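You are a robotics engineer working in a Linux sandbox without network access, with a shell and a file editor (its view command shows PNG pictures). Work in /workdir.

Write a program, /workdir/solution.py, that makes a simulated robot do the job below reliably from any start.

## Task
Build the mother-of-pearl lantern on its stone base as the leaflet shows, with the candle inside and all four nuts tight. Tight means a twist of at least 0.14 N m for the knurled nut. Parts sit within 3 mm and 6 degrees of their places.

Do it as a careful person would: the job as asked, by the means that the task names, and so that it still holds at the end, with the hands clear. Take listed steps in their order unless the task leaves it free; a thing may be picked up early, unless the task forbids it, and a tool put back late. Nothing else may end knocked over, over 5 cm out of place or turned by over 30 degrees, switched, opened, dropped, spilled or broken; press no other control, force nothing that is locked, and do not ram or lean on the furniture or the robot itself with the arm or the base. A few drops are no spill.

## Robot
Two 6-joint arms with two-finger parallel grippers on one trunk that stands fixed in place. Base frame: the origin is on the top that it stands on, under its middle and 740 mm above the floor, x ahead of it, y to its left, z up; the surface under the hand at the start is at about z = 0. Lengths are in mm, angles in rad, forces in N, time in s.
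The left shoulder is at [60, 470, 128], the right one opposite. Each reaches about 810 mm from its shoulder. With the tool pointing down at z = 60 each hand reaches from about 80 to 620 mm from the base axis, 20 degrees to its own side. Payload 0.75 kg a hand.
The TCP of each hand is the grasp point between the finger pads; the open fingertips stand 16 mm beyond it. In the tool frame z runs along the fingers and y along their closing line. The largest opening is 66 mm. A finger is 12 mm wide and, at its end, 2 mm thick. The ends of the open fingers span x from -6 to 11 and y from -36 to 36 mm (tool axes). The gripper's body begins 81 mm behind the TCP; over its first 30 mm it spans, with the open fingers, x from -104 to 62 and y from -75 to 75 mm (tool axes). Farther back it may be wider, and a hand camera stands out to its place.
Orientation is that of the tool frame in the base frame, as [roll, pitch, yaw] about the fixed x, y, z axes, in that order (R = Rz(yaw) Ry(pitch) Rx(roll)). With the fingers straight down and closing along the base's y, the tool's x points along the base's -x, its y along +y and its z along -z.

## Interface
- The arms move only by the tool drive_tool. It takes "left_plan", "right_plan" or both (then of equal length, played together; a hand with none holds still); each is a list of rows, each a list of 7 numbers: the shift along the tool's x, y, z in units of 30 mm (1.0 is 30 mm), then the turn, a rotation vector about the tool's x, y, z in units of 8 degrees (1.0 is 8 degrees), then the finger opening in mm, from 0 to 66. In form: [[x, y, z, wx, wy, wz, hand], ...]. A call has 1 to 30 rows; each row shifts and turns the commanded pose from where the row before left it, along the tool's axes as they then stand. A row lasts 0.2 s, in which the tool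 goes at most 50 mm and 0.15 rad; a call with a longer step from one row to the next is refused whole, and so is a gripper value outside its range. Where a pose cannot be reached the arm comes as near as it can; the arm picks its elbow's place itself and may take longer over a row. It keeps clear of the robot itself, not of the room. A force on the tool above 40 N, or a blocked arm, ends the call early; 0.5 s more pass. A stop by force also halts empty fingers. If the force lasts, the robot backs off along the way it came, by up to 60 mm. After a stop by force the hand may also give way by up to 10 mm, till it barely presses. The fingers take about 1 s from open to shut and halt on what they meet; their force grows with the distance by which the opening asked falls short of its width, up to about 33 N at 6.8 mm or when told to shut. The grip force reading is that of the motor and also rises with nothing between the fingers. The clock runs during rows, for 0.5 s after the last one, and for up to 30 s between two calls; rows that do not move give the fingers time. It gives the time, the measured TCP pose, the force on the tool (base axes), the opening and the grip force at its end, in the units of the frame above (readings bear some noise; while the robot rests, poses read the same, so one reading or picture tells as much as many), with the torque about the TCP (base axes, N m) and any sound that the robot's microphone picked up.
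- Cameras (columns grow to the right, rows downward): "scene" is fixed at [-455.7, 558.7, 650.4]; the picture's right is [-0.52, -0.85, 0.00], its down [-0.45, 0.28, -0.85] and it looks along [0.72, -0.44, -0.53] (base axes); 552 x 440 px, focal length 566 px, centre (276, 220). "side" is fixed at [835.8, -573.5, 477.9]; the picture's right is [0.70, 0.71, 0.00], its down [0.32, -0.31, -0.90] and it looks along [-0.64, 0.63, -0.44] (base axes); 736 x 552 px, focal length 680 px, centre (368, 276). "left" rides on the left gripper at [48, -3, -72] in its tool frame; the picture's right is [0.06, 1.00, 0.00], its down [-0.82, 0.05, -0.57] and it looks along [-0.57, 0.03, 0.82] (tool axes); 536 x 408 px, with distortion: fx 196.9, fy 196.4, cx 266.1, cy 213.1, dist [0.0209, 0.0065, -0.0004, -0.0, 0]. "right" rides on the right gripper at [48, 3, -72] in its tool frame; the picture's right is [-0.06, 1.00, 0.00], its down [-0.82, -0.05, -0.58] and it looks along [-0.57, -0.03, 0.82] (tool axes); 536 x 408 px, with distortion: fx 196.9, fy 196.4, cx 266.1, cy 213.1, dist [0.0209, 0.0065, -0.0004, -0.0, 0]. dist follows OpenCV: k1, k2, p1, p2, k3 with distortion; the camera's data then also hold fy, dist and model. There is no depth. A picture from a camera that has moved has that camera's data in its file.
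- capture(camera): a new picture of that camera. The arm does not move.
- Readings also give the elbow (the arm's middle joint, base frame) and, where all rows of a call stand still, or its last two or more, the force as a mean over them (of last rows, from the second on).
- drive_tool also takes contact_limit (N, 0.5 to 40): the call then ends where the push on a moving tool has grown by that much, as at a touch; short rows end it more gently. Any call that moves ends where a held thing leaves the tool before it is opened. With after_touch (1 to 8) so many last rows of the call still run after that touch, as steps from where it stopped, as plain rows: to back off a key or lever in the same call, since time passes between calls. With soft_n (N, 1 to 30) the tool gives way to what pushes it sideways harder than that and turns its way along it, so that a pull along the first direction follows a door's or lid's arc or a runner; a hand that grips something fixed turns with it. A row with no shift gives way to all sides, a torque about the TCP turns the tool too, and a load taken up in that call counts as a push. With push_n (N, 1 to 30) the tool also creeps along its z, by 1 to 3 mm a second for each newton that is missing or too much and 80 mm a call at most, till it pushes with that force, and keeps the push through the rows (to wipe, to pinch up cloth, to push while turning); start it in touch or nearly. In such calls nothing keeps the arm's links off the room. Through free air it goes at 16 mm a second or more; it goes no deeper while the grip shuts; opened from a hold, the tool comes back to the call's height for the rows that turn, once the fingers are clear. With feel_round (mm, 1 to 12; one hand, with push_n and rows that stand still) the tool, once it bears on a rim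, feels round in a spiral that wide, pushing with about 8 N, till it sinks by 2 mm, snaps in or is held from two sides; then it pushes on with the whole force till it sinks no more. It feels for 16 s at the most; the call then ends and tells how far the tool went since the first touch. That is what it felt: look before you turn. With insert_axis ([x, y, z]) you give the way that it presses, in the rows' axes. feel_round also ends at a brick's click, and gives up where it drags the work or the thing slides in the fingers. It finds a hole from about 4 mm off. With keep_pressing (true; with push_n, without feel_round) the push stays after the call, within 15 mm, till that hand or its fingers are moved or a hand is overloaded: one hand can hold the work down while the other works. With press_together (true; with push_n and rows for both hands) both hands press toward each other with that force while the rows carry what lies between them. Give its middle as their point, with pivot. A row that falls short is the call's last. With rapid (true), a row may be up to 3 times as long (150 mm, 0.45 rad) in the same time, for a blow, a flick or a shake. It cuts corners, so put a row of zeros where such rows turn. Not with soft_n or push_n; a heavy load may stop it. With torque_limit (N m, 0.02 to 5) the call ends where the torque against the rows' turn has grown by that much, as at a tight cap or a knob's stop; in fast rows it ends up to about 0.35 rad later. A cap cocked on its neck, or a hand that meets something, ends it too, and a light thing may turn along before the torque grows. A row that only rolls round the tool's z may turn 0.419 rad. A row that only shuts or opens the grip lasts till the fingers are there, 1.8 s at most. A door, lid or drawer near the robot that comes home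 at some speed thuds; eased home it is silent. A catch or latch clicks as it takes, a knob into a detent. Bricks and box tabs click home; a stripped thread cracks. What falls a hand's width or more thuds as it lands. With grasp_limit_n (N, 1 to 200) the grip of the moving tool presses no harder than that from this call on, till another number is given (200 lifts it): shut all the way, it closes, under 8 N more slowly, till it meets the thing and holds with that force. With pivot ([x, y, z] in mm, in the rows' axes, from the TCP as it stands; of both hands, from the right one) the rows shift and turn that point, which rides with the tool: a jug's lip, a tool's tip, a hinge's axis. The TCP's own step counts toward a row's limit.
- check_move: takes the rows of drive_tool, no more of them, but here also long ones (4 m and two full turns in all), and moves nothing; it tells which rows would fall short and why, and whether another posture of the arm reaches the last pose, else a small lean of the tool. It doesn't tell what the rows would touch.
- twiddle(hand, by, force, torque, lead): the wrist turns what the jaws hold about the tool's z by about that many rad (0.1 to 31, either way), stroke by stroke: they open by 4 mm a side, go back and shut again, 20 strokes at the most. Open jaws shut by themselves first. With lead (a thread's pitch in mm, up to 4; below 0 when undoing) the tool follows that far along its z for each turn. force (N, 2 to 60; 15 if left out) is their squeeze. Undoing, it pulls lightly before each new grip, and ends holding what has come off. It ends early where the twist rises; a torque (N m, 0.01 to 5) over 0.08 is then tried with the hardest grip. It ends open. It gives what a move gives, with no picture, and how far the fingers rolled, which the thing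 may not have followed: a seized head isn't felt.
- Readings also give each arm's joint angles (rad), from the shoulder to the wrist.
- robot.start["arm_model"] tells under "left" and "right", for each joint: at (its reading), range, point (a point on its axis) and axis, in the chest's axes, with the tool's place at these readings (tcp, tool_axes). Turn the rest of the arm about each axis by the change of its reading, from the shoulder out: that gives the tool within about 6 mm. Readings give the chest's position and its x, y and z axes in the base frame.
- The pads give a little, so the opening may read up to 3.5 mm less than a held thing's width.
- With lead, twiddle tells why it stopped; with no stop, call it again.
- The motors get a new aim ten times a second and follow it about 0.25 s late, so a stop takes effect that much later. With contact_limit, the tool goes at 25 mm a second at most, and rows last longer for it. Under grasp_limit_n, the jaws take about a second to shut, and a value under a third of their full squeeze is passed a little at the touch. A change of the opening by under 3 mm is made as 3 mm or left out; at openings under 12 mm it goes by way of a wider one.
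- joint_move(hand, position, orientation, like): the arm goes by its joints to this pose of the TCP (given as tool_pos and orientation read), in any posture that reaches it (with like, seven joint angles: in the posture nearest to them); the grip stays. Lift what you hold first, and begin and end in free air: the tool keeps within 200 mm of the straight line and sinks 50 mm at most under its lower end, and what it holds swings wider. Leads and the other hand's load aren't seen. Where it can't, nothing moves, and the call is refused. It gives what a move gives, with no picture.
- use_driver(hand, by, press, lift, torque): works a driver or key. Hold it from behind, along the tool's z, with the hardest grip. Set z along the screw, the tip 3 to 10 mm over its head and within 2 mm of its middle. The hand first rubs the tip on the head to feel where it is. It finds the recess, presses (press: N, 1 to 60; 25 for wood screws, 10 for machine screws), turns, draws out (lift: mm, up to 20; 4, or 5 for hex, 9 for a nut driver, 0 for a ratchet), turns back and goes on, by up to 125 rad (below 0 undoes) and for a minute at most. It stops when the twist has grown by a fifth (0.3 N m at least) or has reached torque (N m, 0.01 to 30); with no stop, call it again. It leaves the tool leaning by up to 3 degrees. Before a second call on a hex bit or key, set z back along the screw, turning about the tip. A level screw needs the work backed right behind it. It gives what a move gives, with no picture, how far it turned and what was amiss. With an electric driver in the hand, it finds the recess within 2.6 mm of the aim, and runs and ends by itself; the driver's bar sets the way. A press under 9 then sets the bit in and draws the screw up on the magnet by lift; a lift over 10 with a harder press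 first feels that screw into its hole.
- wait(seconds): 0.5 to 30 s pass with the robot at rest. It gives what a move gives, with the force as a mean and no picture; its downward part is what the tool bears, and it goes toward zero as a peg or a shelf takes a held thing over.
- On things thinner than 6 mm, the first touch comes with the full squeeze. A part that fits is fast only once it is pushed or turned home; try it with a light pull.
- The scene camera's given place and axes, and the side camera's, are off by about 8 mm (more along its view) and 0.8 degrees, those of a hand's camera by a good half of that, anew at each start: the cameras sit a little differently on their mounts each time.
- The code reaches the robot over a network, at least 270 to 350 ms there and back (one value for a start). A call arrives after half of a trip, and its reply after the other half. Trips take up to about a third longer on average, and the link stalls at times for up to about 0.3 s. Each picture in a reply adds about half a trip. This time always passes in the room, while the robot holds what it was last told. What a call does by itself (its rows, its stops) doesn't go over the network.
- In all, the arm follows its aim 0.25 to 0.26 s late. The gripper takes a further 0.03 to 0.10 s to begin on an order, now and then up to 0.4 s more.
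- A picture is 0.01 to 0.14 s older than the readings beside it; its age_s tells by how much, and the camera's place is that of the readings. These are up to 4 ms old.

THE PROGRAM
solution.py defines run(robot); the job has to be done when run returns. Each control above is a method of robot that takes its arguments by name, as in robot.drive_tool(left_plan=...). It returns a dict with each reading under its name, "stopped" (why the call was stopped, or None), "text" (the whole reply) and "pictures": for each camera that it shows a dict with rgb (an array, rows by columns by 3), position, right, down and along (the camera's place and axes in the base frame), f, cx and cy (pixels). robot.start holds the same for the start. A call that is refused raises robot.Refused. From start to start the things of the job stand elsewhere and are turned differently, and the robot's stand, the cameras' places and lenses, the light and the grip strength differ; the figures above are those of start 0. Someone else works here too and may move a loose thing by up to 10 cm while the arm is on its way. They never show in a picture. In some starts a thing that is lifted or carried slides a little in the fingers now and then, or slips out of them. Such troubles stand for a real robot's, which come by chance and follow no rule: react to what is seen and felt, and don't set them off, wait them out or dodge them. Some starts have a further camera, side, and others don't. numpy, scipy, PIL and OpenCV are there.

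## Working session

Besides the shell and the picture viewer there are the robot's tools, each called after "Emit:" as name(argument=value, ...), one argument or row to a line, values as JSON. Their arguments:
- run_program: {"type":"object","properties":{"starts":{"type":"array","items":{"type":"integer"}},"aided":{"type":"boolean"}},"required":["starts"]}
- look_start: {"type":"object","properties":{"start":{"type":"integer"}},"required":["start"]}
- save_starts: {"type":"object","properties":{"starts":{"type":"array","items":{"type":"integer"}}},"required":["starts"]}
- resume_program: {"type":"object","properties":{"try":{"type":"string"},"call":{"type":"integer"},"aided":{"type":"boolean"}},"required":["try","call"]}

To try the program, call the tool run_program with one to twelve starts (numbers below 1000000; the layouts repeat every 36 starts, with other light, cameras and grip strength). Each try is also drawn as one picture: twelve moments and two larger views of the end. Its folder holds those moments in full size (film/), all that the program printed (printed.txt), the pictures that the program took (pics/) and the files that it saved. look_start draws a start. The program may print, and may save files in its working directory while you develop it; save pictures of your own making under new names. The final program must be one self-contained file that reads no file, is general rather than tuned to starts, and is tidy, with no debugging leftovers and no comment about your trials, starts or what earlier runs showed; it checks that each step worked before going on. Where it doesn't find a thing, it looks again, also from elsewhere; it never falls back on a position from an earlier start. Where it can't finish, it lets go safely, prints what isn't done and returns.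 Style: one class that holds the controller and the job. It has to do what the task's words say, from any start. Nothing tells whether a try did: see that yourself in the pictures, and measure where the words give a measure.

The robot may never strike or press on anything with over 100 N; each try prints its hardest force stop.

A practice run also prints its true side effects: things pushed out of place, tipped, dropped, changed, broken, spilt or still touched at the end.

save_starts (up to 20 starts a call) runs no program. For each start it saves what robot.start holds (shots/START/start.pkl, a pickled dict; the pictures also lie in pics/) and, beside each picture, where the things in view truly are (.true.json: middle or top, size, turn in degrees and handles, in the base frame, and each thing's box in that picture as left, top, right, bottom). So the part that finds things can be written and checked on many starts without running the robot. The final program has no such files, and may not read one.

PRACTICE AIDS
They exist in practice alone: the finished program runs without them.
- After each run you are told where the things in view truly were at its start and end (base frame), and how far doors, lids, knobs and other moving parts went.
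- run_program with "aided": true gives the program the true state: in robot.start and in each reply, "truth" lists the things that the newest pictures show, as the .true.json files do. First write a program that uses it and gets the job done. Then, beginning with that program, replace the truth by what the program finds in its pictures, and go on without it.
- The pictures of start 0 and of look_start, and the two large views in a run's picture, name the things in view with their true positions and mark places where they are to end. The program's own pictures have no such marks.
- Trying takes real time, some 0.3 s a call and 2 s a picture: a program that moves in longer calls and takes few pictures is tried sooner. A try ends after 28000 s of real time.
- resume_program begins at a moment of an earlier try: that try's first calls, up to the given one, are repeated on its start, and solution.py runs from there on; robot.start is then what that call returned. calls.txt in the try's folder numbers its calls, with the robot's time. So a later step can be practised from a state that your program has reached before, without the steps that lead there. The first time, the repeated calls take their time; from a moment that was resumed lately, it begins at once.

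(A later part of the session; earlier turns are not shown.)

```bash
cd /workdir; cat src/a_geometry* src/b_shapes* src/c_pictures*
```

```text
"""Builds the mother-of-pearl lantern with two soft arms and their hand cameras.

One Kalman filter holds the errors of both arms and the poses of all things.
It is fed by matching the edges of simple solid models in the hand pictures.
Grasps are planned against the same models, and a part that one arm cannot
take all the way is set down for the other. Units are mm, rad, N and s.
"""
import itertools
from types import SimpleNamespace as Record

import cv2
import numpy as np
from numpy.linalg import inv, norm
from scipy.spatial import ConvexHull
from scipy.spatial.transform import Rotation

DEG = np.pi / 180


# ---------------------------------------------------------------- poses

def shift(x=0.0, y=0.0, z=0.0):
    pose = np.eye(4)
    pose[:3, 3] = x, y, z
    return pose


def spin(axis, angle):
    """A turn about the axis x (0), y (1) or z (2)."""
    i, j = (axis + 1) % 3, (axis + 2) % 3
    pose = np.eye(4)
    pose[i, i] = pose[j, j] = np.cos(angle)
    pose[j, i], pose[i, j] = np.sin(angle), -np.sin(angle)
    return pose


def motion(step):
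    """The pose for a shift and a rotation vector."""
    pose = shift(*step[:3])
    pose[:3, :3] = cv2.Rodrigues(np.array(step[3:], float))[0]
    return pose


def step_of(pose):
    return np.r_[pose[:3, 3], Rotation.from_matrix(pose[:3, :3]).as_rotvec()]


def carry(pose, points):
    return np.asarray(points, float) @ pose[:3, :3].T + pose[:3, 3]


def adjoint(pose):
    """Takes a small motion in the pose's own axes to the outer axes."""
    turn = pose[:3, :3]
    return np.block([[turn, np.cross(pose[:3, 3], turn.T).T], [np.zeros((3, 3)), turn]])


def wrap(angle):
    return (angle + np.pi) % (2 * np.pi) - np.pi


# ---------------------------------------------------------------- arms

SHOULDERS = {"left": np.array([60.0, 470.0, 128.0]), "right": np.array([60.0, -470.0, 128.0])}
JOINT_SIGNS = {"left": np.array([-1, 1, 1, -1, 1, -1]), "right": np.ones(6)}
CAMERA_MOUNTS = {"left": motion([47.9, -3.0, -71.1, -0.4908, -0.4618, 1.4584]),
                 "right": motion([47.9, 2.8, -72.1, -0.4692, -0.4986, 1.5752])}
UPPER_ARM, ELBOW_BEND = np.hypot(60, 300), np.arctan2(60, 300)
FOREARM, HAND = 300.0, 199.8
JOINT_AXES = (2, 1, 1, 2, 1, 2)
LINKS = (shift(), shift(60, 0, 300), shift(z=FOREARM), shift(), shift(), shift(z=HAND))
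JOINT_LOW = np.array([-2.9, -1.5, 0.42, -2.0, 0.35, -2.95])
JOINT_HIGH = np.array([2.9, 1.15, 2.85, 2.0, 2.12, 2.95])

# How far a joint's command has to lead it: a constant, a part per kg m of load, and the same two toward its travel.
LEADS = np.array([[0, 0, 2.5, 0], [-4.8, -24.6, 7.8, 13.9], [-4, 0, 8, 0], [0, 0, 3.5, 0], [0, -60, 3.5, 0], [0, 0, 2.5, 0]]) * 1e-3
LEAD_SPREAD = np.diag([3e-3, 4e-3, 2e-3, 3e-3])


def chain(side, joints):
    """The frames of the six joints and, last, of the tool."""
    frames, pose = [], shift(*SHOULDERS[side])
    for axis, angle, link in zip(JOINT_AXES, joints, LINKS):
        frames.append(pose)
        pose = pose @ spin(axis, angle) @ link
    return frames + [pose]


def joints_for(side, tool, least_bend=0.0):
    """Joint angles for a tool pose; out of reach, the elbow comes out with its least bend."""
    wrist = tool[:3, 3] - HAND * tool[:3, 2] - SHOULDERS[side]
    cosine = (wrist @ wrist - UPPER_ARM ** 2 - FOREARM ** 2) / (2 * UPPER_ARM * FOREARM)
    bend = np.arccos(np.clip(cosine, -1, np.cos(least_bend)))
    waist = np.arctan2(wrist[1], wrist[0])
    shoulder = (np.arctan2(norm(wrist[:2]), wrist[2]) - ELBOW_BEND
                - np.arctan2(FOREARM * np.sin(bend), UPPER_ARM + FOREARM * np.cos(bend)))
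    rest = (spin(2, waist) @ spin(1, shoulder + bend + ELBOW_BEND))[:3, :3].T @ tool[:3, :3]
    return np.array([waist, shoulder, bend + ELBOW_BEND, np.arctan2(rest[1, 2], rest[0, 2]),
                     np.arccos(np.clip(rest[2, 2], -1, 1)), np.arctan2(rest[2, 1], -rest[2, 0])])


def joint_twists(frames):
    axes = np.array([frame[:3, axis] for frame, axis in zip(frames, JOINT_AXES)])
    return np.hstack([np.cross([frame[:3, 3] for frame in frames[:6]], axes), axes]).T


def gravity_load(frames):
    """The arm's own weight about each joint, in kg m."""
    elbow, wrist, tool = frames[2][:3, 3], frames[4][:3, 3], frames[6]
    masses = np.array([1.0, 0.6, 0.3, 0.7])
    centres = np.array([elbow, (elbow + wrist) / 2, wrist, tool[:3, 3] - 110 * tool[:3, 2]])
    twists = joint_twists(frames)
    rise = twists[2][:, None] + np.outer(twists[3], centres[:, 1]) - np.outer(twists[4], centres[:, 0])
    beyond = np.arange(4) >= np.array([0, 0, 1, 2, 3, 3])[:, None]
    return -(rise * beyond) @ masses / 1000


def lead_terms(side, joints, way):
    load = gravity_load(chain(side, joints))
    return np.c_[np.ones(6), load, way, way * abs(load)]


def raised(side, joints, rise, inward=0, ahead=0):
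    """Joint angles that lift the tool, draw it in or put it ahead; where the reach ends, it is drawn in further."""
    change = shift(ahead - inward * np.cos(joints[0]), -inward * np.sin(joints[0]), rise)
    lifted = joints_for(side, change @ chain(side, joints)[6], JOINT_LOW[2] - ELBOW_BEND)
    return np.clip(lifted, JOINT_LOW, JOINT_HIGH) if rise or inward or ahead else joints


def stride_between(side, first, second):
    """The length of a move in mm; a turn counts as the way of a point 220 mm from its axis."""
    step = step_of(inv(chain(side, first)[6]) @ chain(side, second)[6])
    return max(norm(step[:3]), 220 * norm(step[3:]), 150 * abs(second - first).max())


def outward_pose(side, reach, azimuth, height, tilt, roll):
    """A tool pose about a shoulder; the angles (degrees) count toward the other arm."""
    mirror = 1 if side == "right" else -1
    return (shift(*SHOULDERS[side][:2]) @ spin(2, mirror * azimuth * DEG) @ shift(reach, 0, height)
            @ spin(1, np.pi - tilt * DEG) @ spin(2, mirror * roll * DEG))


SURVEY = [(440, 62, 280, 0, 0), (250, 100, 270, -10, 45), (330, 50, 270, -10, 0), (330, 50, 270, -10, -45),
          (450, 30, 270, 15, 0), (400, 0, 270, 0, 45), (330, 0, 270, -10, 45), (200, -5, 270, -10, 0)]
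PARKED = (220, 0, 280, -5, 0)

# ---------------------------------------------------------------- shapes

# Each material's range of warmth (log of red over blue), redness (the share of
# it that lies between red and green) and light (log, against the table).
ANY, DARK, EBONY, WOOD, PINE, BRASS, WAX, SHELL, INLAY, PAPER, PRINT, TABLE = range(12)
COLOURS = {
    DARK: ((-0.25, 0.17), (-9.0, 9.0), (-4.0, -0.50)),
    EBONY: ((0.12, 0.90), (0.36, 1.20), (-4.0, -0.42)),
    WOOD: ((0.47, 1.50), (0.41, 0.64), (-1.3, 0.40)),
    PINE: ((0.21, 0.55), (0.22, 0.46), (-0.9, 0.50)),
    BRASS: ((0.48, 4.00), (0.11, 0.37), (-1.5, 0.65)),
    WAX: ((0.22, 1.15), (-0.15, 0.19), (-0.7, 0.80)),
    SHELL: ((-0.14, 0.42), (-9.0, 9.0), (-0.75, 0.85)),
    INLAY: ((0.38, 1.30), (0.39, 0.64), (-1.7, 0.05)),
    PAPER: ((0.00, 0.26), (-9.0, 9.0), (-0.75, 0.40)),
    PRINT: ((-0.10, 1.30), (-9.0, 9.0), (-3.0, -0.70)),
    TABLE: ((-0.40, 0.20), (-9.0, 9.0), (-1.1, 0.50)),
}


def rectangle(length, width, x=0.0, y=0.0):
    return np.array([[-1, -1], [1, -1], [1, 1], [-1, 1]]) * [length / 2, width / 2] + [x, y]


def circle(radius, x=0.0, y=0.0, count=24):
    angles = np.arange(count) * 2 * np.pi / count
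    return radius * np.c_[np.cos(angles), np.sin(angles)] + [x, y]


def level(outline, z):
    return np.c_[outline, np.full(len(outline), z)]


def lines(starts, ends):
    return [("edges", pair) for pair in np.stack([starts, ends], 1).astype(float)]


def loop(outline, z):
    return lines(level(outline, z), np.roll(level(outline, z), -1, 0))


def ring(radius, z, x=0.0, y=0.0):
    count = 24 if radius > 8 else 10
    return loop(circle(radius / np.cos(np.pi / count), x, y, count), z)


def solid(corners, material):
    corners = np.array(corners, float)
    planes = ConvexHull(corners).equations
    planes = planes[np.unique(planes.round(4) + 0.0, axis=0, return_index=True)[1]]
    touching = abs(corners @ planes[:, :3].T + planes[:, 3]) < 1e-3
    rims = [np.linspace(corners[i], corners[j], int(norm(corners[i] - corners[j]) / 5) + 2)
            for i, j in itertools.combinations(range(len(corners)), 2) if (touching[i] & touching[j]).sum() > 1]
    centre = corners.mean(0)
    return [("solids", Record(corners=corners, planes=planes, material=material, centre=centre,
                              radius=norm(corners - centre, axis=1).max(),
                              rim=np.unique(np.vstack(rims).round(2), axis=0)))]


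def prism(outline, bottom, top, material):
    return solid(np.vstack([level(outline, bottom), level(outline, top)]), material)


def block(outline, bottom, top, material):
    """A prism with all its edges."""
    return (prism(outline, bottom, top, material) + loop(outline, bottom) + loop(outline, top)
            + lines(level(outline, bottom), level(outline, top)))


def lathe(profile, material, x=0.0, y=0.0):
    """A convex turned part, from (radius, height) pairs."""
    count = 12 if max(profile)[0] > 5 else 6
    return (solid(np.vstack([level(circle(r, x, y, count), z) for r, z in profile]), material)
            + [("cones", (x, y, *low, *high)) for low, high in zip(profile, profile[1:])])


def shape(pieces, bevel=0.0, contrast=1.0):
    """A solid model; a bevel leaves it open by so much where the edges of its faces across y show."""
    parts = {key: [value for kind, value in pieces if kind == key] for key in ("edges", "cones", "solids")}
    corners = np.vstack([piece.corners for piece in parts["solids"]])
    centre = (corners.min(0) + corners.max(0)) / 2
    return Record(edges=np.reshape(parts["edges"], (-1, 2, 3)), cones=parts["cones"], solids=parts["solids"], bevel=bevel,
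                  contrast=contrast, corners=corners, centre=centre, radius=norm(corners - centre, axis=1).max(),
                  rim=np.vstack([piece.rim for piece in parts["solids"]]))


def outline_from(form, eye):
    """The edges of a shape, with the silhouettes of its round parts as seen from eye."""
    edges = [form.edges]
    for x, y, r0, z0, r1, z1 in form.cones:
        ratio = (r0 + (r1 - r0) * (eye[2] - z0) / (z1 - z0)) / (np.hypot(eye[0] - x, eye[1] - y) + 1e-6)
        if abs(ratio) < 1:
            for angle in np.arctan2(eye[1] - y, eye[0] - x) + np.arccos(ratio) * np.array([-1, 1]):
                c, s = np.cos(angle), np.sin(angle)
                edges.append([[[x + r0 * c, y + r0 * s, z0], [x + r1 * c, y + r1 * s, z1]]])
    return np.concatenate(edges)


DECK, ROD_TIP, RODS = 35.8, 153.5, rectangle(88, 88)


def base_shape():
    pieces = prism(rectangle(146, 146), 0, 24, DARK) + block(rectangle(124, 124), 24, DECK, WOOD) + ring(23.75, DECK)
    for x, y in RODS:
        pieces += (loop(rectangle(23.3, 23.3, x, y), DECK) + ring(1.8, ROD_TIP, x, y)
                   + lathe([(2.9, DECK), (2.9, ROD_TIP - 1.4), (1.8, ROD_TIP)], BRASS, x, y))
    return shape(pieces)


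def post_shape():
    side = level([[10.2, -10.2], [10.2, -3.7], [7, -3.7], [7, 3.7], [10.2, 3.7]], 0)
    grooved = np.vstack([carry(spin(2, k * np.pi / 2), side)[:, :2] for k in range(4)])
    square = rectangle(22, 22)
    return shape(prism(rectangle(21.6, 21.6), 0, 104, EBONY) + loop(grooved, 104) + ring(3.6, 104)
                 + [edge for k, edge in enumerate(loop(grooved * 1.06, 0)) if k % 5 in (0, 4)]
                 + lines(level(square, 0), level(square, 104)))


def frame_shape():
    pieces = block(rectangle(120, 120), 0, 10, WOOD) + ring(25.7, 10)
    return shape(pieces + [edge for x, y in RODS for edge in ring(3.55, 10, x, y)])


def leaflet_shape():
    """A board that leans back, on its props, with the two dark drawings of its bottom row."""
    def on_board(outline, depth):
        return carry(spin(1, 30 * DEG), np.c_[np.full(len(outline), depth), outline])

    board, drawings = rectangle(421, 301, 0, 155.5), [rectangle(68, 66.5, -125, 52), circle(31, 26, 52, 6)]
    pieces = solid(np.vstack([on_board(board, 0), level(rectangle(190, 421, 100), 0)]), PAPER)
    for outline in drawings:
        pieces += solid(np.vstack([on_board(outline, -0.3), on_board(outline, 0)]), PRINT)
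    for outline in (board, drawings[0]):
        pieces += lines(on_board(outline, -0.3), np.roll(on_board(outline, -0.3), -1, 0))
    return shape(pieces)


def finger_shape(sign):
    outer, inner = [(7.6, 3.2, 16), (17.8, 23.3, -33)], [(-1.1, -0.3, 16), (-20.7, 5.25, -35)]
    blade = outer + inner + [(-1.5, 3.2, 16), (-13, 23.3, -33), (7.6, -0.3, 16), (19, 5.25, -35)]
    knuckle = [(x, y, z) for y, z, xs in ((5.3, -35, (-21, 22)), (23, -33, (-16, 18)), (28, -43, (-22, 24)),
                                          (28, -57, (-24, 26)), (7, -57, (-27, 30)), (6.5, -45, (-27, 30))) for x in xs]
    outer, inner, blade, knuckle = (np.array(points) * [1, sign, 1] for points in (outer, inner, blade, knuckle))
    return shape(solid(blade, DARK) + solid(knuckle, DARK) + prism(rectangle(44, 22, 0, 18 * sign), -77, -57, DARK)
                 + lines([outer[0], inner[0]], [outer.mean(0), inner[1]]))


SHAPES = {
    "base": base_shape(),
    "leaflet": leaflet_shape(),
    "post rack": shape(block(rectangle(50, 220), 0, 12, PINE)
                       + [peg for y in (-81, -27, 27, 81) for peg in prism(circle(3, 0, y, 4), 12, 38, PINE)]),
    "panel rack": shape(block(rectangle(92, 190), 0, 18, PINE)),
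    "pane rack": shape(block(rectangle(92, 190), 0, 18, PINE)),
    "post": post_shape(),
    "panel": shape(block(rectangle(72, 3.8), 0, 40, INLAY), 0.3),
    "pane": shape(block(rectangle(71.6, 3.4), 0, 58, SHELL), 0.4, 0.8),
    "frame": frame_shape(),
    "cup": shape(lathe([(23, 0), (23, 20)], BRASS) + ring(23, 0) + ring(23, 20) + ring(19.1, 20)),
    "candle": shape(lathe([(18, 0), (18, 40)], WAX) + ring(18, 0) + ring(18, 40)),
    "cowl": shape(lathe([(24, 0), (24, 10)], WOOD) + lathe([(36, 10), (36, 12), (7, 30)], WOOD) + ring(36, 11)
                  + lathe([(6, 30), (9.2, 37), (7.6, 47.5), (4.7, 51)], EBONY) + ring(4.7, 51)),
    "nut": shape(lathe([(7, 0), (7, 9.6)], BRASS) + lathe([(11, 9.6), (11, 18.8), (5, 21.6)], BRASS)
                 + ring(7, 0) + ring(11, 9.6) + ring(11, 18.8), contrast=0.6),
}
FINISHED = shape(prism(rectangle(122, 122), 0, 165, ANY))
STAND = shape(prism(rectangle(140, 140), 0, 14, ANY))  # what the frame lies on at first
FINGERS = {sign: finger_shape(sign) for sign in (-1, 1)}
PALM = shape(prism(rectangle(62, 150), -130, -76, DARK) + prism(rectangle(20, 20, 52), -110, -69, DARK)
             + prism(rectangle(70, 42, -69), -135, -88, DARK) + lathe([(35, -230), (35, -130)], DARK))
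FOREARM_SHAPE = shape(lathe([(42, -FOREARM - 30), (42, 35)], DARK))
ELBOW_SHAPE = shape(prism(rectangle(110, 100, -30), -25, 25, DARK))

# What each rack holds: the kind of part, the pitch and the height of the part's foot.
RACKS = {"post rack": ("post", 54, 12), "panel rack": ("panel", 46, 5), "pane rack": ("pane", 46, 5)}
RACK_DEPTH = 13.0

# How a thing is searched for: its telling material and the turns (degrees) to begin with; a round thing has one.
< truncated lines 325-429 >
...ne, drop=0),
    "panel": Record(grasps=[grasp for tilt in (0, -6, 12, 24, 36, 48)
                            for grasp in grasps((min(tilt * 0.7, 12), 0, 42), 4, {tilt: abs(tilt) / 30}, 8)],
                    likes=turns_about_z(2), seats=[turn @ shift(0, 44, DECK) for turn in turns_about_z(4)],
                    gate=POST_TOP - DECK, guide="post", drop=48),
    "pane": Record(grasps=grasps((0, 0, 54), 4, LEANING, 8), likes=turns_about_z(2),
                   seats=[turn @ shift(0, 44, DECK + 40) for turn in turns_about_z(4)], gate=POST_TOP - DECK - 40,
                   guide="post", drop=0),
    "frame": Record(grasps=grasps((0, 42.6, 2.5), 35, {0: 0, 12: 0.3, 24: 1.0}, 7, 3, 15), likes=turns_about_z(4),
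                    seats=[shift(z=POST_TOP)], gate=ROD_TIP - POST_TOP, guide=None, drop=0),
    "nut": Record(grasps=grasps((0, 0, 22), 22, {0: 0}, ahead=0), likes=turns_about_z(24),
                  seats=[shift(x, y, POST_TOP + 10) for x, y in RODS], gate=ROD_TIP - POST_TOP - 10, guide=None, drop=0),
    "cowl": Record(grasps=grasps((0, 0, 34), 18.4, {0: 0, 12: 0.2, 24: 1.0}, 7, 1, 14), likes=turns_about_z(24),
                   seats=[shift(z=POST_TOP + 2.6)], gate=7.4, guide="frame", drop=0),
}

# Further grasps, for a part that stands where the usual ones do not get at it.
SPARE_GRASPS = {
    "cup": grasps((0, 0, 13), 46, AWKWARD, beyond=10),
    "candle": grasps((0, 0, 28), 36, AWKWARD, beyond=10),
    "post": grasps((0, 0, 98), 22, AWKWARD),
    "panel": [grasp for x in (-18, 0, 18) for grasp in grasps((x, 0, 32), 4, AWKWARD, 8, beyond=12)],
    "pane": [grasp for x in (-18, 0, 18) for grasp in grasps((x, 0, 48), 4, AWKWARD, 8, beyond=12)],
    "frame": grasps((0, 42.6, 3.5), 35, AWKWARD, 7, 3, 15),
    "nut": grasps((0, 0, 13), 22, AWKWARD | {60: 4.0}, beyond=10),
    "cowl": grasps((0, 0, 36), 18.4, AWKWARD, 7, 1, 14),
}

# Grasps by which a fallen part is turned on the table or tipped up; a plate goes by its edges onto its end first.
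TIPPING_GRASPS = {
    "cup": grasps((0, 0, 11), 46, TIPPING, beyond=6),
    "candle": grasps((0, 0, 24), 36, TIPPING, beyond=6),
    "post": grasps((0, 0, 72), 22, TIPPING, beyond=11),
    "nut": grasps((0, 0, 12), 22, TIPPING, beyond=11)
    + grasps((0, 0, 0), 21.6, {0: 1.0}, beyond=9, axes=shift(z=10.8) @ spin(0, np.pi / 2)),
} | {kind: grasps((-22, 0, height - 12), 4, {45: 0}, 8, beyond=6)
     + grasps((0, 0, 52), height, TIPPING, beyond=17, axes=inv(ON_END[kind]) @ spin(2, np.pi / 2))
     for kind, height in (("panel", 40), ("pane", 58))}

# ---------------------------------------------------------------- pictures

def camera_pose(picture):
    pose = shift(*picture["position"])
    u, _, v = np.linalg.svd(np.column_stack([picture["right"], picture["down"], picture["along"]]))
    pose[:3, :3] = u @ v
    return pose


def develop(picture):
    """Straightens a picture and rates each pixel's likeness to each material."""
    lens = np.array([[picture["f"], 0, picture["cx"]], [0, picture.get("fy", picture["f"]), picture["cy"]], [0, 0, 1]])
    height, width = picture["rgb"].shape[:2]
    u, v = cv2.initUndistortRectifyMap(lens, np.array(picture.get("dist", [0] * 5), float), None, lens,
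                                       (width, height), cv2.CV_32FC1)
    rgb = cv2.remap(np.asarray(picture["rgb"], np.float32), u, v, cv2.INTER_CUBIC, borderMode=cv2.BORDER_REPLICATE)
    red, green, blue = cv2.split(np.log(np.maximum(cv2.GaussianBlur(rgb, (0, 0), 0.7), 0) + 8))
    tones = np.stack([red - blue, red - green, green])
    grey = (abs(tones[0] - 0.05) < 0.15) & (abs(tones[1]) < 0.1) & (green > 4.7)
    table = np.median(tones[:, grey], 1) if grey.sum() > 2000 else (0.05, 0.0, 5.3)
    warmth, red_part, light = (tone - float(middle) for tone, middle in zip(tones, table))
    tones = warmth, red_part / np.maximum(warmth, 0.1), light
    likeness = np.zeros((len(COLOURS) + 1, height, width), np.float32)
    glare = np.clip((rgb[:, :, 0] - 240) / 10, 0, 1)  # where red is cut off, a thing looks less warm and less red than it is
    for material, ranges in COLOURS.items():
        inside = [np.minimum(tone - low + glare * loss * max(low, 0), high - tone) / soft
                  for tone, (low, high), soft, loss in zip(tones, ranges, (0.16, 0.08, 0.3), (0.4, 1.0, 0))]
        likeness[material] = np.clip(np.minimum.reduce(inside) + 0.5, 0, 1)
    return Record(rgb=rgb, likeness=likeness, valid=(u > 1) & (u < width - 2) & (v > 3) & (v < height - 2),
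                  focal=lens.diagonal()[:2], centre=lens[:2, 2], size=np.array([width, height]))


def project(view, points):
    return view.centre + view.focal * points[..., :2] / np.maximum(points[..., 2:], 1e-3)


def pixel(view, places):
    """Row and column indices of picture places, kept within the picture."""
    index = np.clip(np.rint(places), 0, view.size - 1).astype(int)
    return index[..., 1], index[..., 0]


def cast(view, places, scene):
    """Depth and material of what (shape, pose in the camera) pairs show at picture places."""
    rays = np.c_[(places - view.centre) / view.focal, np.ones(len(places))]
    units = rays / norm(rays, axis=1, keepdims=True)
    depth, material = np.full(len(rays), np.inf), np.full(len(rays), ANY)
    for form, pose in scene:
        eye = -pose[:3, 3] @ pose[:3, :3]
        for piece in form.solids:
            towards = pose[:3, :3] @ (piece.centre - eye)
            clear = towards @ towards - piece.radius ** 2
            near = np.flatnonzero(units @ towards > (np.sqrt(clear) if clear > 0 else -np.inf))
            if len(near):
                slope = piece.planes[:, :3] @ (rays[near] @ pose[:3, :3]).T
                slope[abs(slope) < 1e-9] = 1e-9
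                cross = -(piece.planes[:, :3] @ eye + piece.planes[:, 3])[:, None] / slope
                enter, leave = np.where(slope < 0, cross, -1e9).max(0), np.where(slope > 0, cross, 1e9).min(0)
                hit = (enter > 0) & (enter < leave) & (enter < depth[near])
                depth[near[hit]], material[near[hit]] = enter[hit], piece.material
    return depth, material


def paint(view, scene, canvas, origin=(0, 0), scale=1.0):
    """Draws the materials of (shape, pose in the camera) pairs, later ones on top."""
    for form, pose in scene:
        for piece in form.solids:
            corners = carry(pose, piece.corners)
            if corners[:, 2].min() < 5:
                corners = carry(pose, piece.rim)
                corners = corners[corners[:, 2] > 5]
            if len(corners) > 2:
                hull = cv2.convexHull(np.rint((project(view, corners) - origin) * scale * 16).astype(np.int32))
                cv2.fillConvexPoly(canvas, hull, int(piece.material), cv2.LINE_8, 4)
    return canvas


def edge_samples(view, form, pose):
    """Points along a shape's edges, some 5 pixels apart: their places, normals, weights and play by a bevel."""
    edges = carry(pose, outline_from(form, inv(pose)[:3, 3]))
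    span = edges[:, 1] - edges[:, 0]
    counts = np.clip(norm(span, axis=1) * view.focal[0] / np.maximum(edges[:, :, 2].mean(1), 30) / 5, 1, 40).astype(int)
    which = np.repeat(np.arange(len(edges)), counts)
    share = (np.arange(len(which)) - np.repeat(np.cumsum(counts) - counts, counts) + 0.5) / counts[which]
    points = edges[which, 0] + share[:, None] * span[which]
    places = project(view, points)
    along = (project(view, points + 0.01 * span[which] / counts[which, None]) - places) * 100
    length = norm(along, axis=1) + 1e-9
    keep = ((points[:, 2] > 15) & (length > 0.5) & (places > 2).all(1) & (places < view.size - 3).all(1)
            & view.valid[pixel(view, places)])
    normals = np.c_[-along[:, 1], along[:, 0]] / length[:, None]
    plays = form.bevel * np.outer(np.sign((points - pose[:3, 3]) @ pose[:3, 1]), pose[:3, 1])
    return points[keep], places[keep], normals[keep], np.minimum(length[keep] / 5, 1), plays[keep]


def edge_candidates(view, places, normals, sides, reach):
    """Offsets and merits of the likeliest edges across each sample, given the materials on its two sides."""
    steps = np.arange(-reach - 3, reach + 3.1, 0.5)
    across = places[:, None] + steps[:, None] * normals[:, None]
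    profile = 0
    for aside in (-1.3, 0, 1.3):
        where = (across + aside * normals[:, None, ::-1] * [1, -1]).astype(np.float32)
        profile = profile + cv2.remap(view.rgb, where, None, cv2.INTER_CUBIC, borderMode=cv2.BORDER_REPLICATE) / 3
    slope = norm(cv2.filter2D(profile, -1, np.array([[-0.1, -0.35, -0.5, 0, 0.5, 0.35, 0.1]]) * 2 / 3), axis=2)
    index = pixel(view, across)
    before, after = (view.likeness[(side[:, None], *index)] for side in sides)
    unlike_table = (sides != SHELL)[:, :, None]
    fit_before = np.where(sides[0][:, None] == ANY, 1 - after * unlike_table[1], before)[:, :-8]
    fit_after = np.where(sides[1][:, None] == ANY, 1 - before * unlike_table[0], after)[:, 8:]
    left, middle, right = slope[:, 3:-5], slope[:, 4:-4], slope[:, 5:-3]
    merit = ((middle > left) & (middle >= right)) * view.valid[index][:, 4:-4] * middle ** 2 / (middle ** 2 + 12 ** 2)
    merit = merit * (0.3 + 0.7 * fit_before) * (0.3 + 0.7 * fit_after)
    offsets = steps[4:-4] + 0.25 * np.clip((left - right) / (left - 2 * middle + right - 1e-6), -1, 1)
    best = np.argsort(-merit, axis=1)[:, :3 + int(reach) // 5]
    return np.take_along_axis(offsets, best, 1), np.take_along_axis(merit, best, 1)


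def settle_edges(edges, guess, blurs):
    """Moves an estimate (in units of its own spread) to where the edges agree; gives it with its worth."""
    for blur in blurs:
        miss = edges.offsets - (edges.gain @ guess)[:, None]
        votes = edges.merits * np.exp(-0.5 * (miss / blur) ** 2)
        total = votes.sum(1) + 0.12
        weight = edges.weights / total / max(blur, 0.8) ** 2
        certainty = np.eye(len(guess)) + edges.gain.T @ (edges.gain * (weight * votes.sum(1))[:, None])
        guess = guess + np.linalg.solve(certainty, edges.gain.T @ (weight * (votes * miss).sum(1)) - guess)
    return Record(guess=guess, certainty=certainty, support=votes.max(1),
                  worth=edges.weights @ np.log(total) - 0.5 * guess @ guess)


def match_edges(edges, spread, rng):
    """The best agreement of the edges within the estimate's spread (in pixels)."""
    starts = np.zeros((1, edges.gain.shape[1]))
    blur = float(np.clip(spread / 3, 1.2, 3.5))
    if spread > 1.2:
        _, sizes, ways = np.linalg.svd(edges.gain, full_matrices=False)
        ways = ways[:max(1, (sizes / np.sqrt(len(edges.gain)) > blur / 3).sum())]
        trials = rng.normal(0, 1.3, (600, len(ways))) @ ways
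        some = slice(None, None, len(edges.gain) // 150 + 1)
        miss = edges.offsets[some] - (trials @ edges.gain[some].T)[:, :, None]
        worth = np.log((edges.merits[some] * np.exp(-0.5 * (miss / blur) ** 2)).max(2) + 0.12) @ edges.weights[some]
        starts = np.vstack([starts, trials[np.argsort(0.3 * (trials ** 2).sum(1) - worth)[:5]]])
    return max((settle_edges(edges, start, np.geomspace(blur, 0.7, 9)) for start in starts), key=lambda fit: fit.worth)


BORDER = 60


def unexplained(view, scene):
    """At half size and with a border: how much each pixel speaks for each material, and where nothing known is."""
    size = tuple(view.size // 2)
    free = (cv2.dilate(paint(view, scene, np.zeros(size[::-1], np.uint8), 0.5, 0.5), np.ones((3, 3))) == 0) & view.valid[::2, ::2]
    evidence = np.array([1.6 * cv2.resize(layer, size, interpolation=cv2.INTER_AREA) - 0.6 for layer in view.likeness])
    return np.pad(evidence * free, ((0, 0), (BORDER, BORDER), (BORDER, BORDER))), np.pad(free, BORDER)


def rate_pose(view, search, pose):
    """How well a thing in a pose covers its materials, with bare table around it; up to 1."""
    pose = search.to_camera @ pose
    places = project(view, carry(pose, search.corners)) / 2 + BORDER
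    left, top = np.clip(places.min(0) - 4, 0, np.array(search.free.shape[::-1]) - 1).astype(int)
    right, bottom = np.clip(places.max(0) + 6, (left + 1, top + 1), search.free.shape[::-1]).astype(int)
    drawn = paint(view, [(form, pose @ slot) for form, slot in search.members],
                  np.zeros((bottom - top, right - left), np.uint8), (np.array([left, top]) - BORDER) * 2 + 0.5, 0.5)
    window, free = search.evidence[:, top:bottom, left:right], search.free[top:bottom, left:right]
    sums = np.bincount(drawn.ravel(), np.take_along_axis(window, drawn[None], 0).ravel(), len(window))
    counts = np.bincount(drawn[free], minlength=len(window))
    counts[search.telling] = np.count_nonzero(drawn == search.telling)
    if counts[search.telling] < 6:
        return -1.0
    roots = np.sqrt(counts[1:])
    around = (cv2.dilate(drawn, np.ones((7, 7))) > 0) & (cv2.dilate(drawn, np.ones((3, 3))) == 0)
    bare = window[TABLE][around].sum() / max(around.sum(), 1)
    return (sums[1:] / np.maximum(roots, 1)).sum() / roots.sum() - 0.45 * (1 - bare)


def best_poses(view, search, rest, turns):
    """The best rated poses of a thing that rests on the table in a given way."""
    def pose_at(place):
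        return shift(*place[:2]) @ spin(2, place[2]) @ rest

    def climb(place, worth):
        stride = np.array([grid / 2, grid / 2, 7 * DEG])
        while stride[0] > 1:
            tries = [place + sign * step for step in np.diag(stride)[:3 if len(turns) > 1 else 2] for sign in (-1, 1)]
            rates = [rate_pose(view, search, pose_at(other)) for other in tries]
            if max(rates) > worth + 1e-3:
                worth, place = max(rates), tries[int(np.argmax(rates))]
            else:
                stride = stride / 2
        return worth, pose_at(place)

    form = search.members[0][0]
    mark = max((piece for piece in form.solids if piece.material == search.telling), key=lambda piece: piece.radius)
    grid = float(np.clip(mark.radius / 3, 7, 22))
    spots = np.mgrid[-90:680:grid, search.sides[0]:search.sides[1]:grid].reshape(2, -1).T
    marks = carry(search.to_camera, level(spots, carry(rest, mark.centre)[2]))
    rows, columns = pixel(view, project(view, marks))
    smooth = cv2.blur(np.maximum(search.evidence[search.telling], 0), (int(grid / 2) | 1,) * 2)
    spots = spots[(smooth[rows // 2 + BORDER, columns // 2 + BORDER] > 0.3) & (marks[:, 2] > 60) & (norm(marks, axis=1) < 600)
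                  & (rows % (view.size[1] - 1) > 0) & (columns % (view.size[0] - 1) > 0)]
    seeds = np.reshape([(*(spot - carry(spin(2, turn) @ rest, mark.centre)[:2]), turn)
                        for spot in spots for turn in turns], (-1, 3))
    rates = np.array([rate_pose(view, search, pose_at(seed)) for seed in seeds])
    found = []
    while len(found) < 4 and len(seeds) and rates.max() > 0.05:
        seed = seeds[rates.argmax()]
        found.append(climb(seed, rates.max()))
        rates[norm(seeds[:, :2] - seed[:2], axis=1) < 1.5 * grid] = -1
    return found
```

```bash
cd /workdir; sed -n 178,290p src/b_shapes.py
```

```text
# How a thing is searched for: its telling material and the turns (degrees) to begin with; a round thing has one.
QUARTER, HALF = (0, 22, 45, 68), range(0, 180, 20)
LOOKS = {"base": (WOOD, QUARTER), "leaflet": (PRINT, (-12, 0, 12)), "post rack": (PINE, HALF),
         "panel rack": (PINE, HALF), "pane rack": (PINE, HALF), "frame": (WOOD, QUARTER), "cowl": (WOOD, (0,)),
         "candle": (WAX, (0,)), "cup": (BRASS, (0,)), "nut": (BRASS, (0,)),
         "post": (EBONY, QUARTER), "panel": (INLAY, HALF), "pane": (SHELL, HALF)}


def lying(radius, length, slope=0.0):
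    """A part on its side, its middle over the origin; the slope is that of its axis, up from the rim of its foot."""
    return shift(-length / 2 * np.cos(slope), 0, radius * np.cos(slope)) @ spin(1, np.pi / 2 - slope)


# The ways in which a thing may rest on the table, each with its rank: how many quarter turns it is from upright.
RESTS = {kind: [(0, shift())] for kind in SHAPES} | {
    "frame": [(0, shift(z=14)), (0, shift())],
    "nut": [(0, shift()), (1, lying(11, 21.6)), (1, lying(7, 21.6, 22.6 * DEG)), (2, shift(z=21.6) @ spin(1, np.pi))],
    "cup": [(0, shift()), (1, lying(23, 20))],
    "candle": [(0, shift()), (1, lying(18, 40))],
    "post": [(0, shift()), (1, lying(11, 104))],
    "panel": [(0, shift()), (2, shift(0, 20, 2) @ spin(0, np.pi / 2))],
    "pane": [(0, shift()), (2, shift(0, 29, 2) @ spin(0, np.pi / 2))],
}
ON_END = {"panel": lying(36, 40), "pane": lying(36, 58)}


def rack_slots(kind):
    _, pitch, foot = RACKS[kind]
    return [shift(0, pitch * (k - 1.5), foot) for k in range(4)]


FIXTURES = shape(lathe([(50, 0), (50, 75)], DARK) + lathe([(30, 75), (30, 600)], DARK)
                 + [piece for x, y, _ in SHOULDERS.values()
                    for piece in lathe([(105, 0), (105, 25)], DARK, x, y) + lathe([(75, 25), (75, 130)], DARK, x, y)])
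GUARDS = shape([piece for x, y, _ in SHOULDERS.values() for piece in prism(circle(113, x, y), 0, 100, ANY)])

# The room, counted from the middle of the table: the table's half width and the face of the house on its right.
TABLE_SIDE, HOUSE = 620.0, -700.0
WALL = shape(prism(rectangle(900, 40, -30, HOUSE - 20), 0, 600, ANY))


def pack(scene):
    """The solids of (shape, pose) pairs, laid out for quick distances."""
    pieces = [Record(planes=piece.planes @ inv(pose), corners=carry(pose, piece.corners), rim=carry(pose, piece.rim))
              for form, pose in scene for piece in form.solids]
    planes, corners = [piece.planes for piece in pieces], [piece.corners for piece in pieces]
    return Record(pieces=pieces, planes=np.vstack(planes), corners=np.vstack(corners),
                  first_planes=np.cumsum([0, *map(len, planes)])[:-1], first_corners=np.cumsum([0, *map(len, corners)])[:-1])


FOREARM_PACK, GUARD_PACK = pack([(FOREARM_SHAPE, shift())]), pack([(GUARDS, shift())])


def clearance(mover, pose, world, enough):
    """The gap between a pack in a pose and another pack, or a value of at least `enough`."""
    def heights(planes, place, points):
        planes = planes @ place
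        return planes[:, :3] @ points.T + planes[:, 3:]

    def parted(first, place, second):
        lowest = np.minimum.reduceat(heights(first.planes, place, second.corners), second.first_corners, 1)
        return np.maximum.reduceat(lowest, first.first_planes, 0)

    back = inv(pose)
    bounds = np.maximum(parted(mover, back, world), parted(world, pose, mover).T)
    for index in np.argsort(bounds, axis=None):
        i, j = divmod(index, bounds.shape[1])
        if bounds[i, j] >= enough or enough < -2:
            break
        own, other = mover.pieces[i], world.pieces[j]
        near = min(heights(own.planes, back, other.rim).max(0).min(), heights(other.planes, pose, own.rim).max(0).min())
        enough = min(enough, max(near, bounds[i, j]))
    return enough


# ---------------------------------------------------------------- the parts and their places

def grasps(point, width, tilts, gap=7.0, ahead=2.0, beyond=0.0, axes=shift()):
    """Ways to hold a part across its y: a place on the pads (ahead of and beyond the TCP) comes to a point of it."""
    return [Record(tool=axes @ shift(*point) @ spin(1, np.pi - tilt * DEG) @ shift(-ahead, 0, -beyond), width=width,
                   opening=min(width + 2 * gap, 66.0), cost=cost, give=0) for tilt, cost in tilts.items()]


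def turns_about_z(count):
    return [spin(2, k * 2 * np.pi / count) for k in range(count)]


POST_FOOT, POST_TOP = 31.0, 135.0
PLATES = ("panel", "pane")

# A nut: the height of its knurl, the thread's length and pitch, and the wrist's turn to either side in a stroke.
KNURL, THREAD, PITCH, STROKE = 14.0, 5.5, 1.0, 2.7
LEAST_TWIST, AMPLE_TWIST = 0.18, 0.25  # N m as read: the wrist's friction comes on top of the 0.14 N m that are asked
LEANING = {0: 0.3, 12: 0.0, 24: 0.4, 36: 1.5, -12: 1.0}
AWKWARD = {-24: 3.0, -12: 2.0, 0: 2.0, 12: 2.0, 24: 2.0, 36: 2.5, 48: 3.0}
TIPPING = {-132: 0.0, -60: 0.5, -45: 0.0, -30: 0.0, 30: 0.0, 45: 0.0, 60: 0.5, 90: 0.0, 132: 0.0}

# In the leaflet's order. Seats are in the base's frame; the gate is the height above a seat at which the part has to
# find an opening; the guide is the kind of part that forms that opening; a part may slide its last mm (drop) by itself.
PARTS = {
    "cup": Record(grasps=grasps((0, 0, 25), 46, {0: 0, -5: 0.2, 5: 0.2}), likes=turns_about_z(24),
                  seats=[shift(z=30)], gate=5.8, guide=None, drop=0),
    "candle": Record(grasps=grasps((0, 0, 38), 36, {0: 0, -7: 0.2, 7: 0.1}), likes=turns_about_z(24),
                     seats=[shift(z=34)], gate=16, guide="cup", drop=0),
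    "post": Record(grasps=grasps((0, 0, 91), 22, LEANING), likes=turns_about_z(4),
                   seats=[shift(x, y, POST_FOOT) for x, y in RODS], gate=ROD_TIP - POST_FOOT, guide=None, drop=0),
    "panel": Record(grasps=[grasp for tilt in (0, -6, 12, 24, 36, 48)
                            for grasp in grasps((min(tilt * 0.7, 12), 0, 42), 4, {tilt: abs(tilt) / 30}, 8)],
                    likes=turns_about_z(2), seats=[turn @ shift(0, 44, DECK) for turn in turns_about_z(4)],
                    gate=POST_TOP - DECK, guide="post", drop=48),
    "pane": Record(grasps=grasps((0, 0, 54), 4, LEANING, 8), likes=turns_about_z(2),
                   seats=[turn @ shift(0, 44, DECK + 40) for turn in turns_about_z(4)], gate=POST_TOP - DECK - 40,
```

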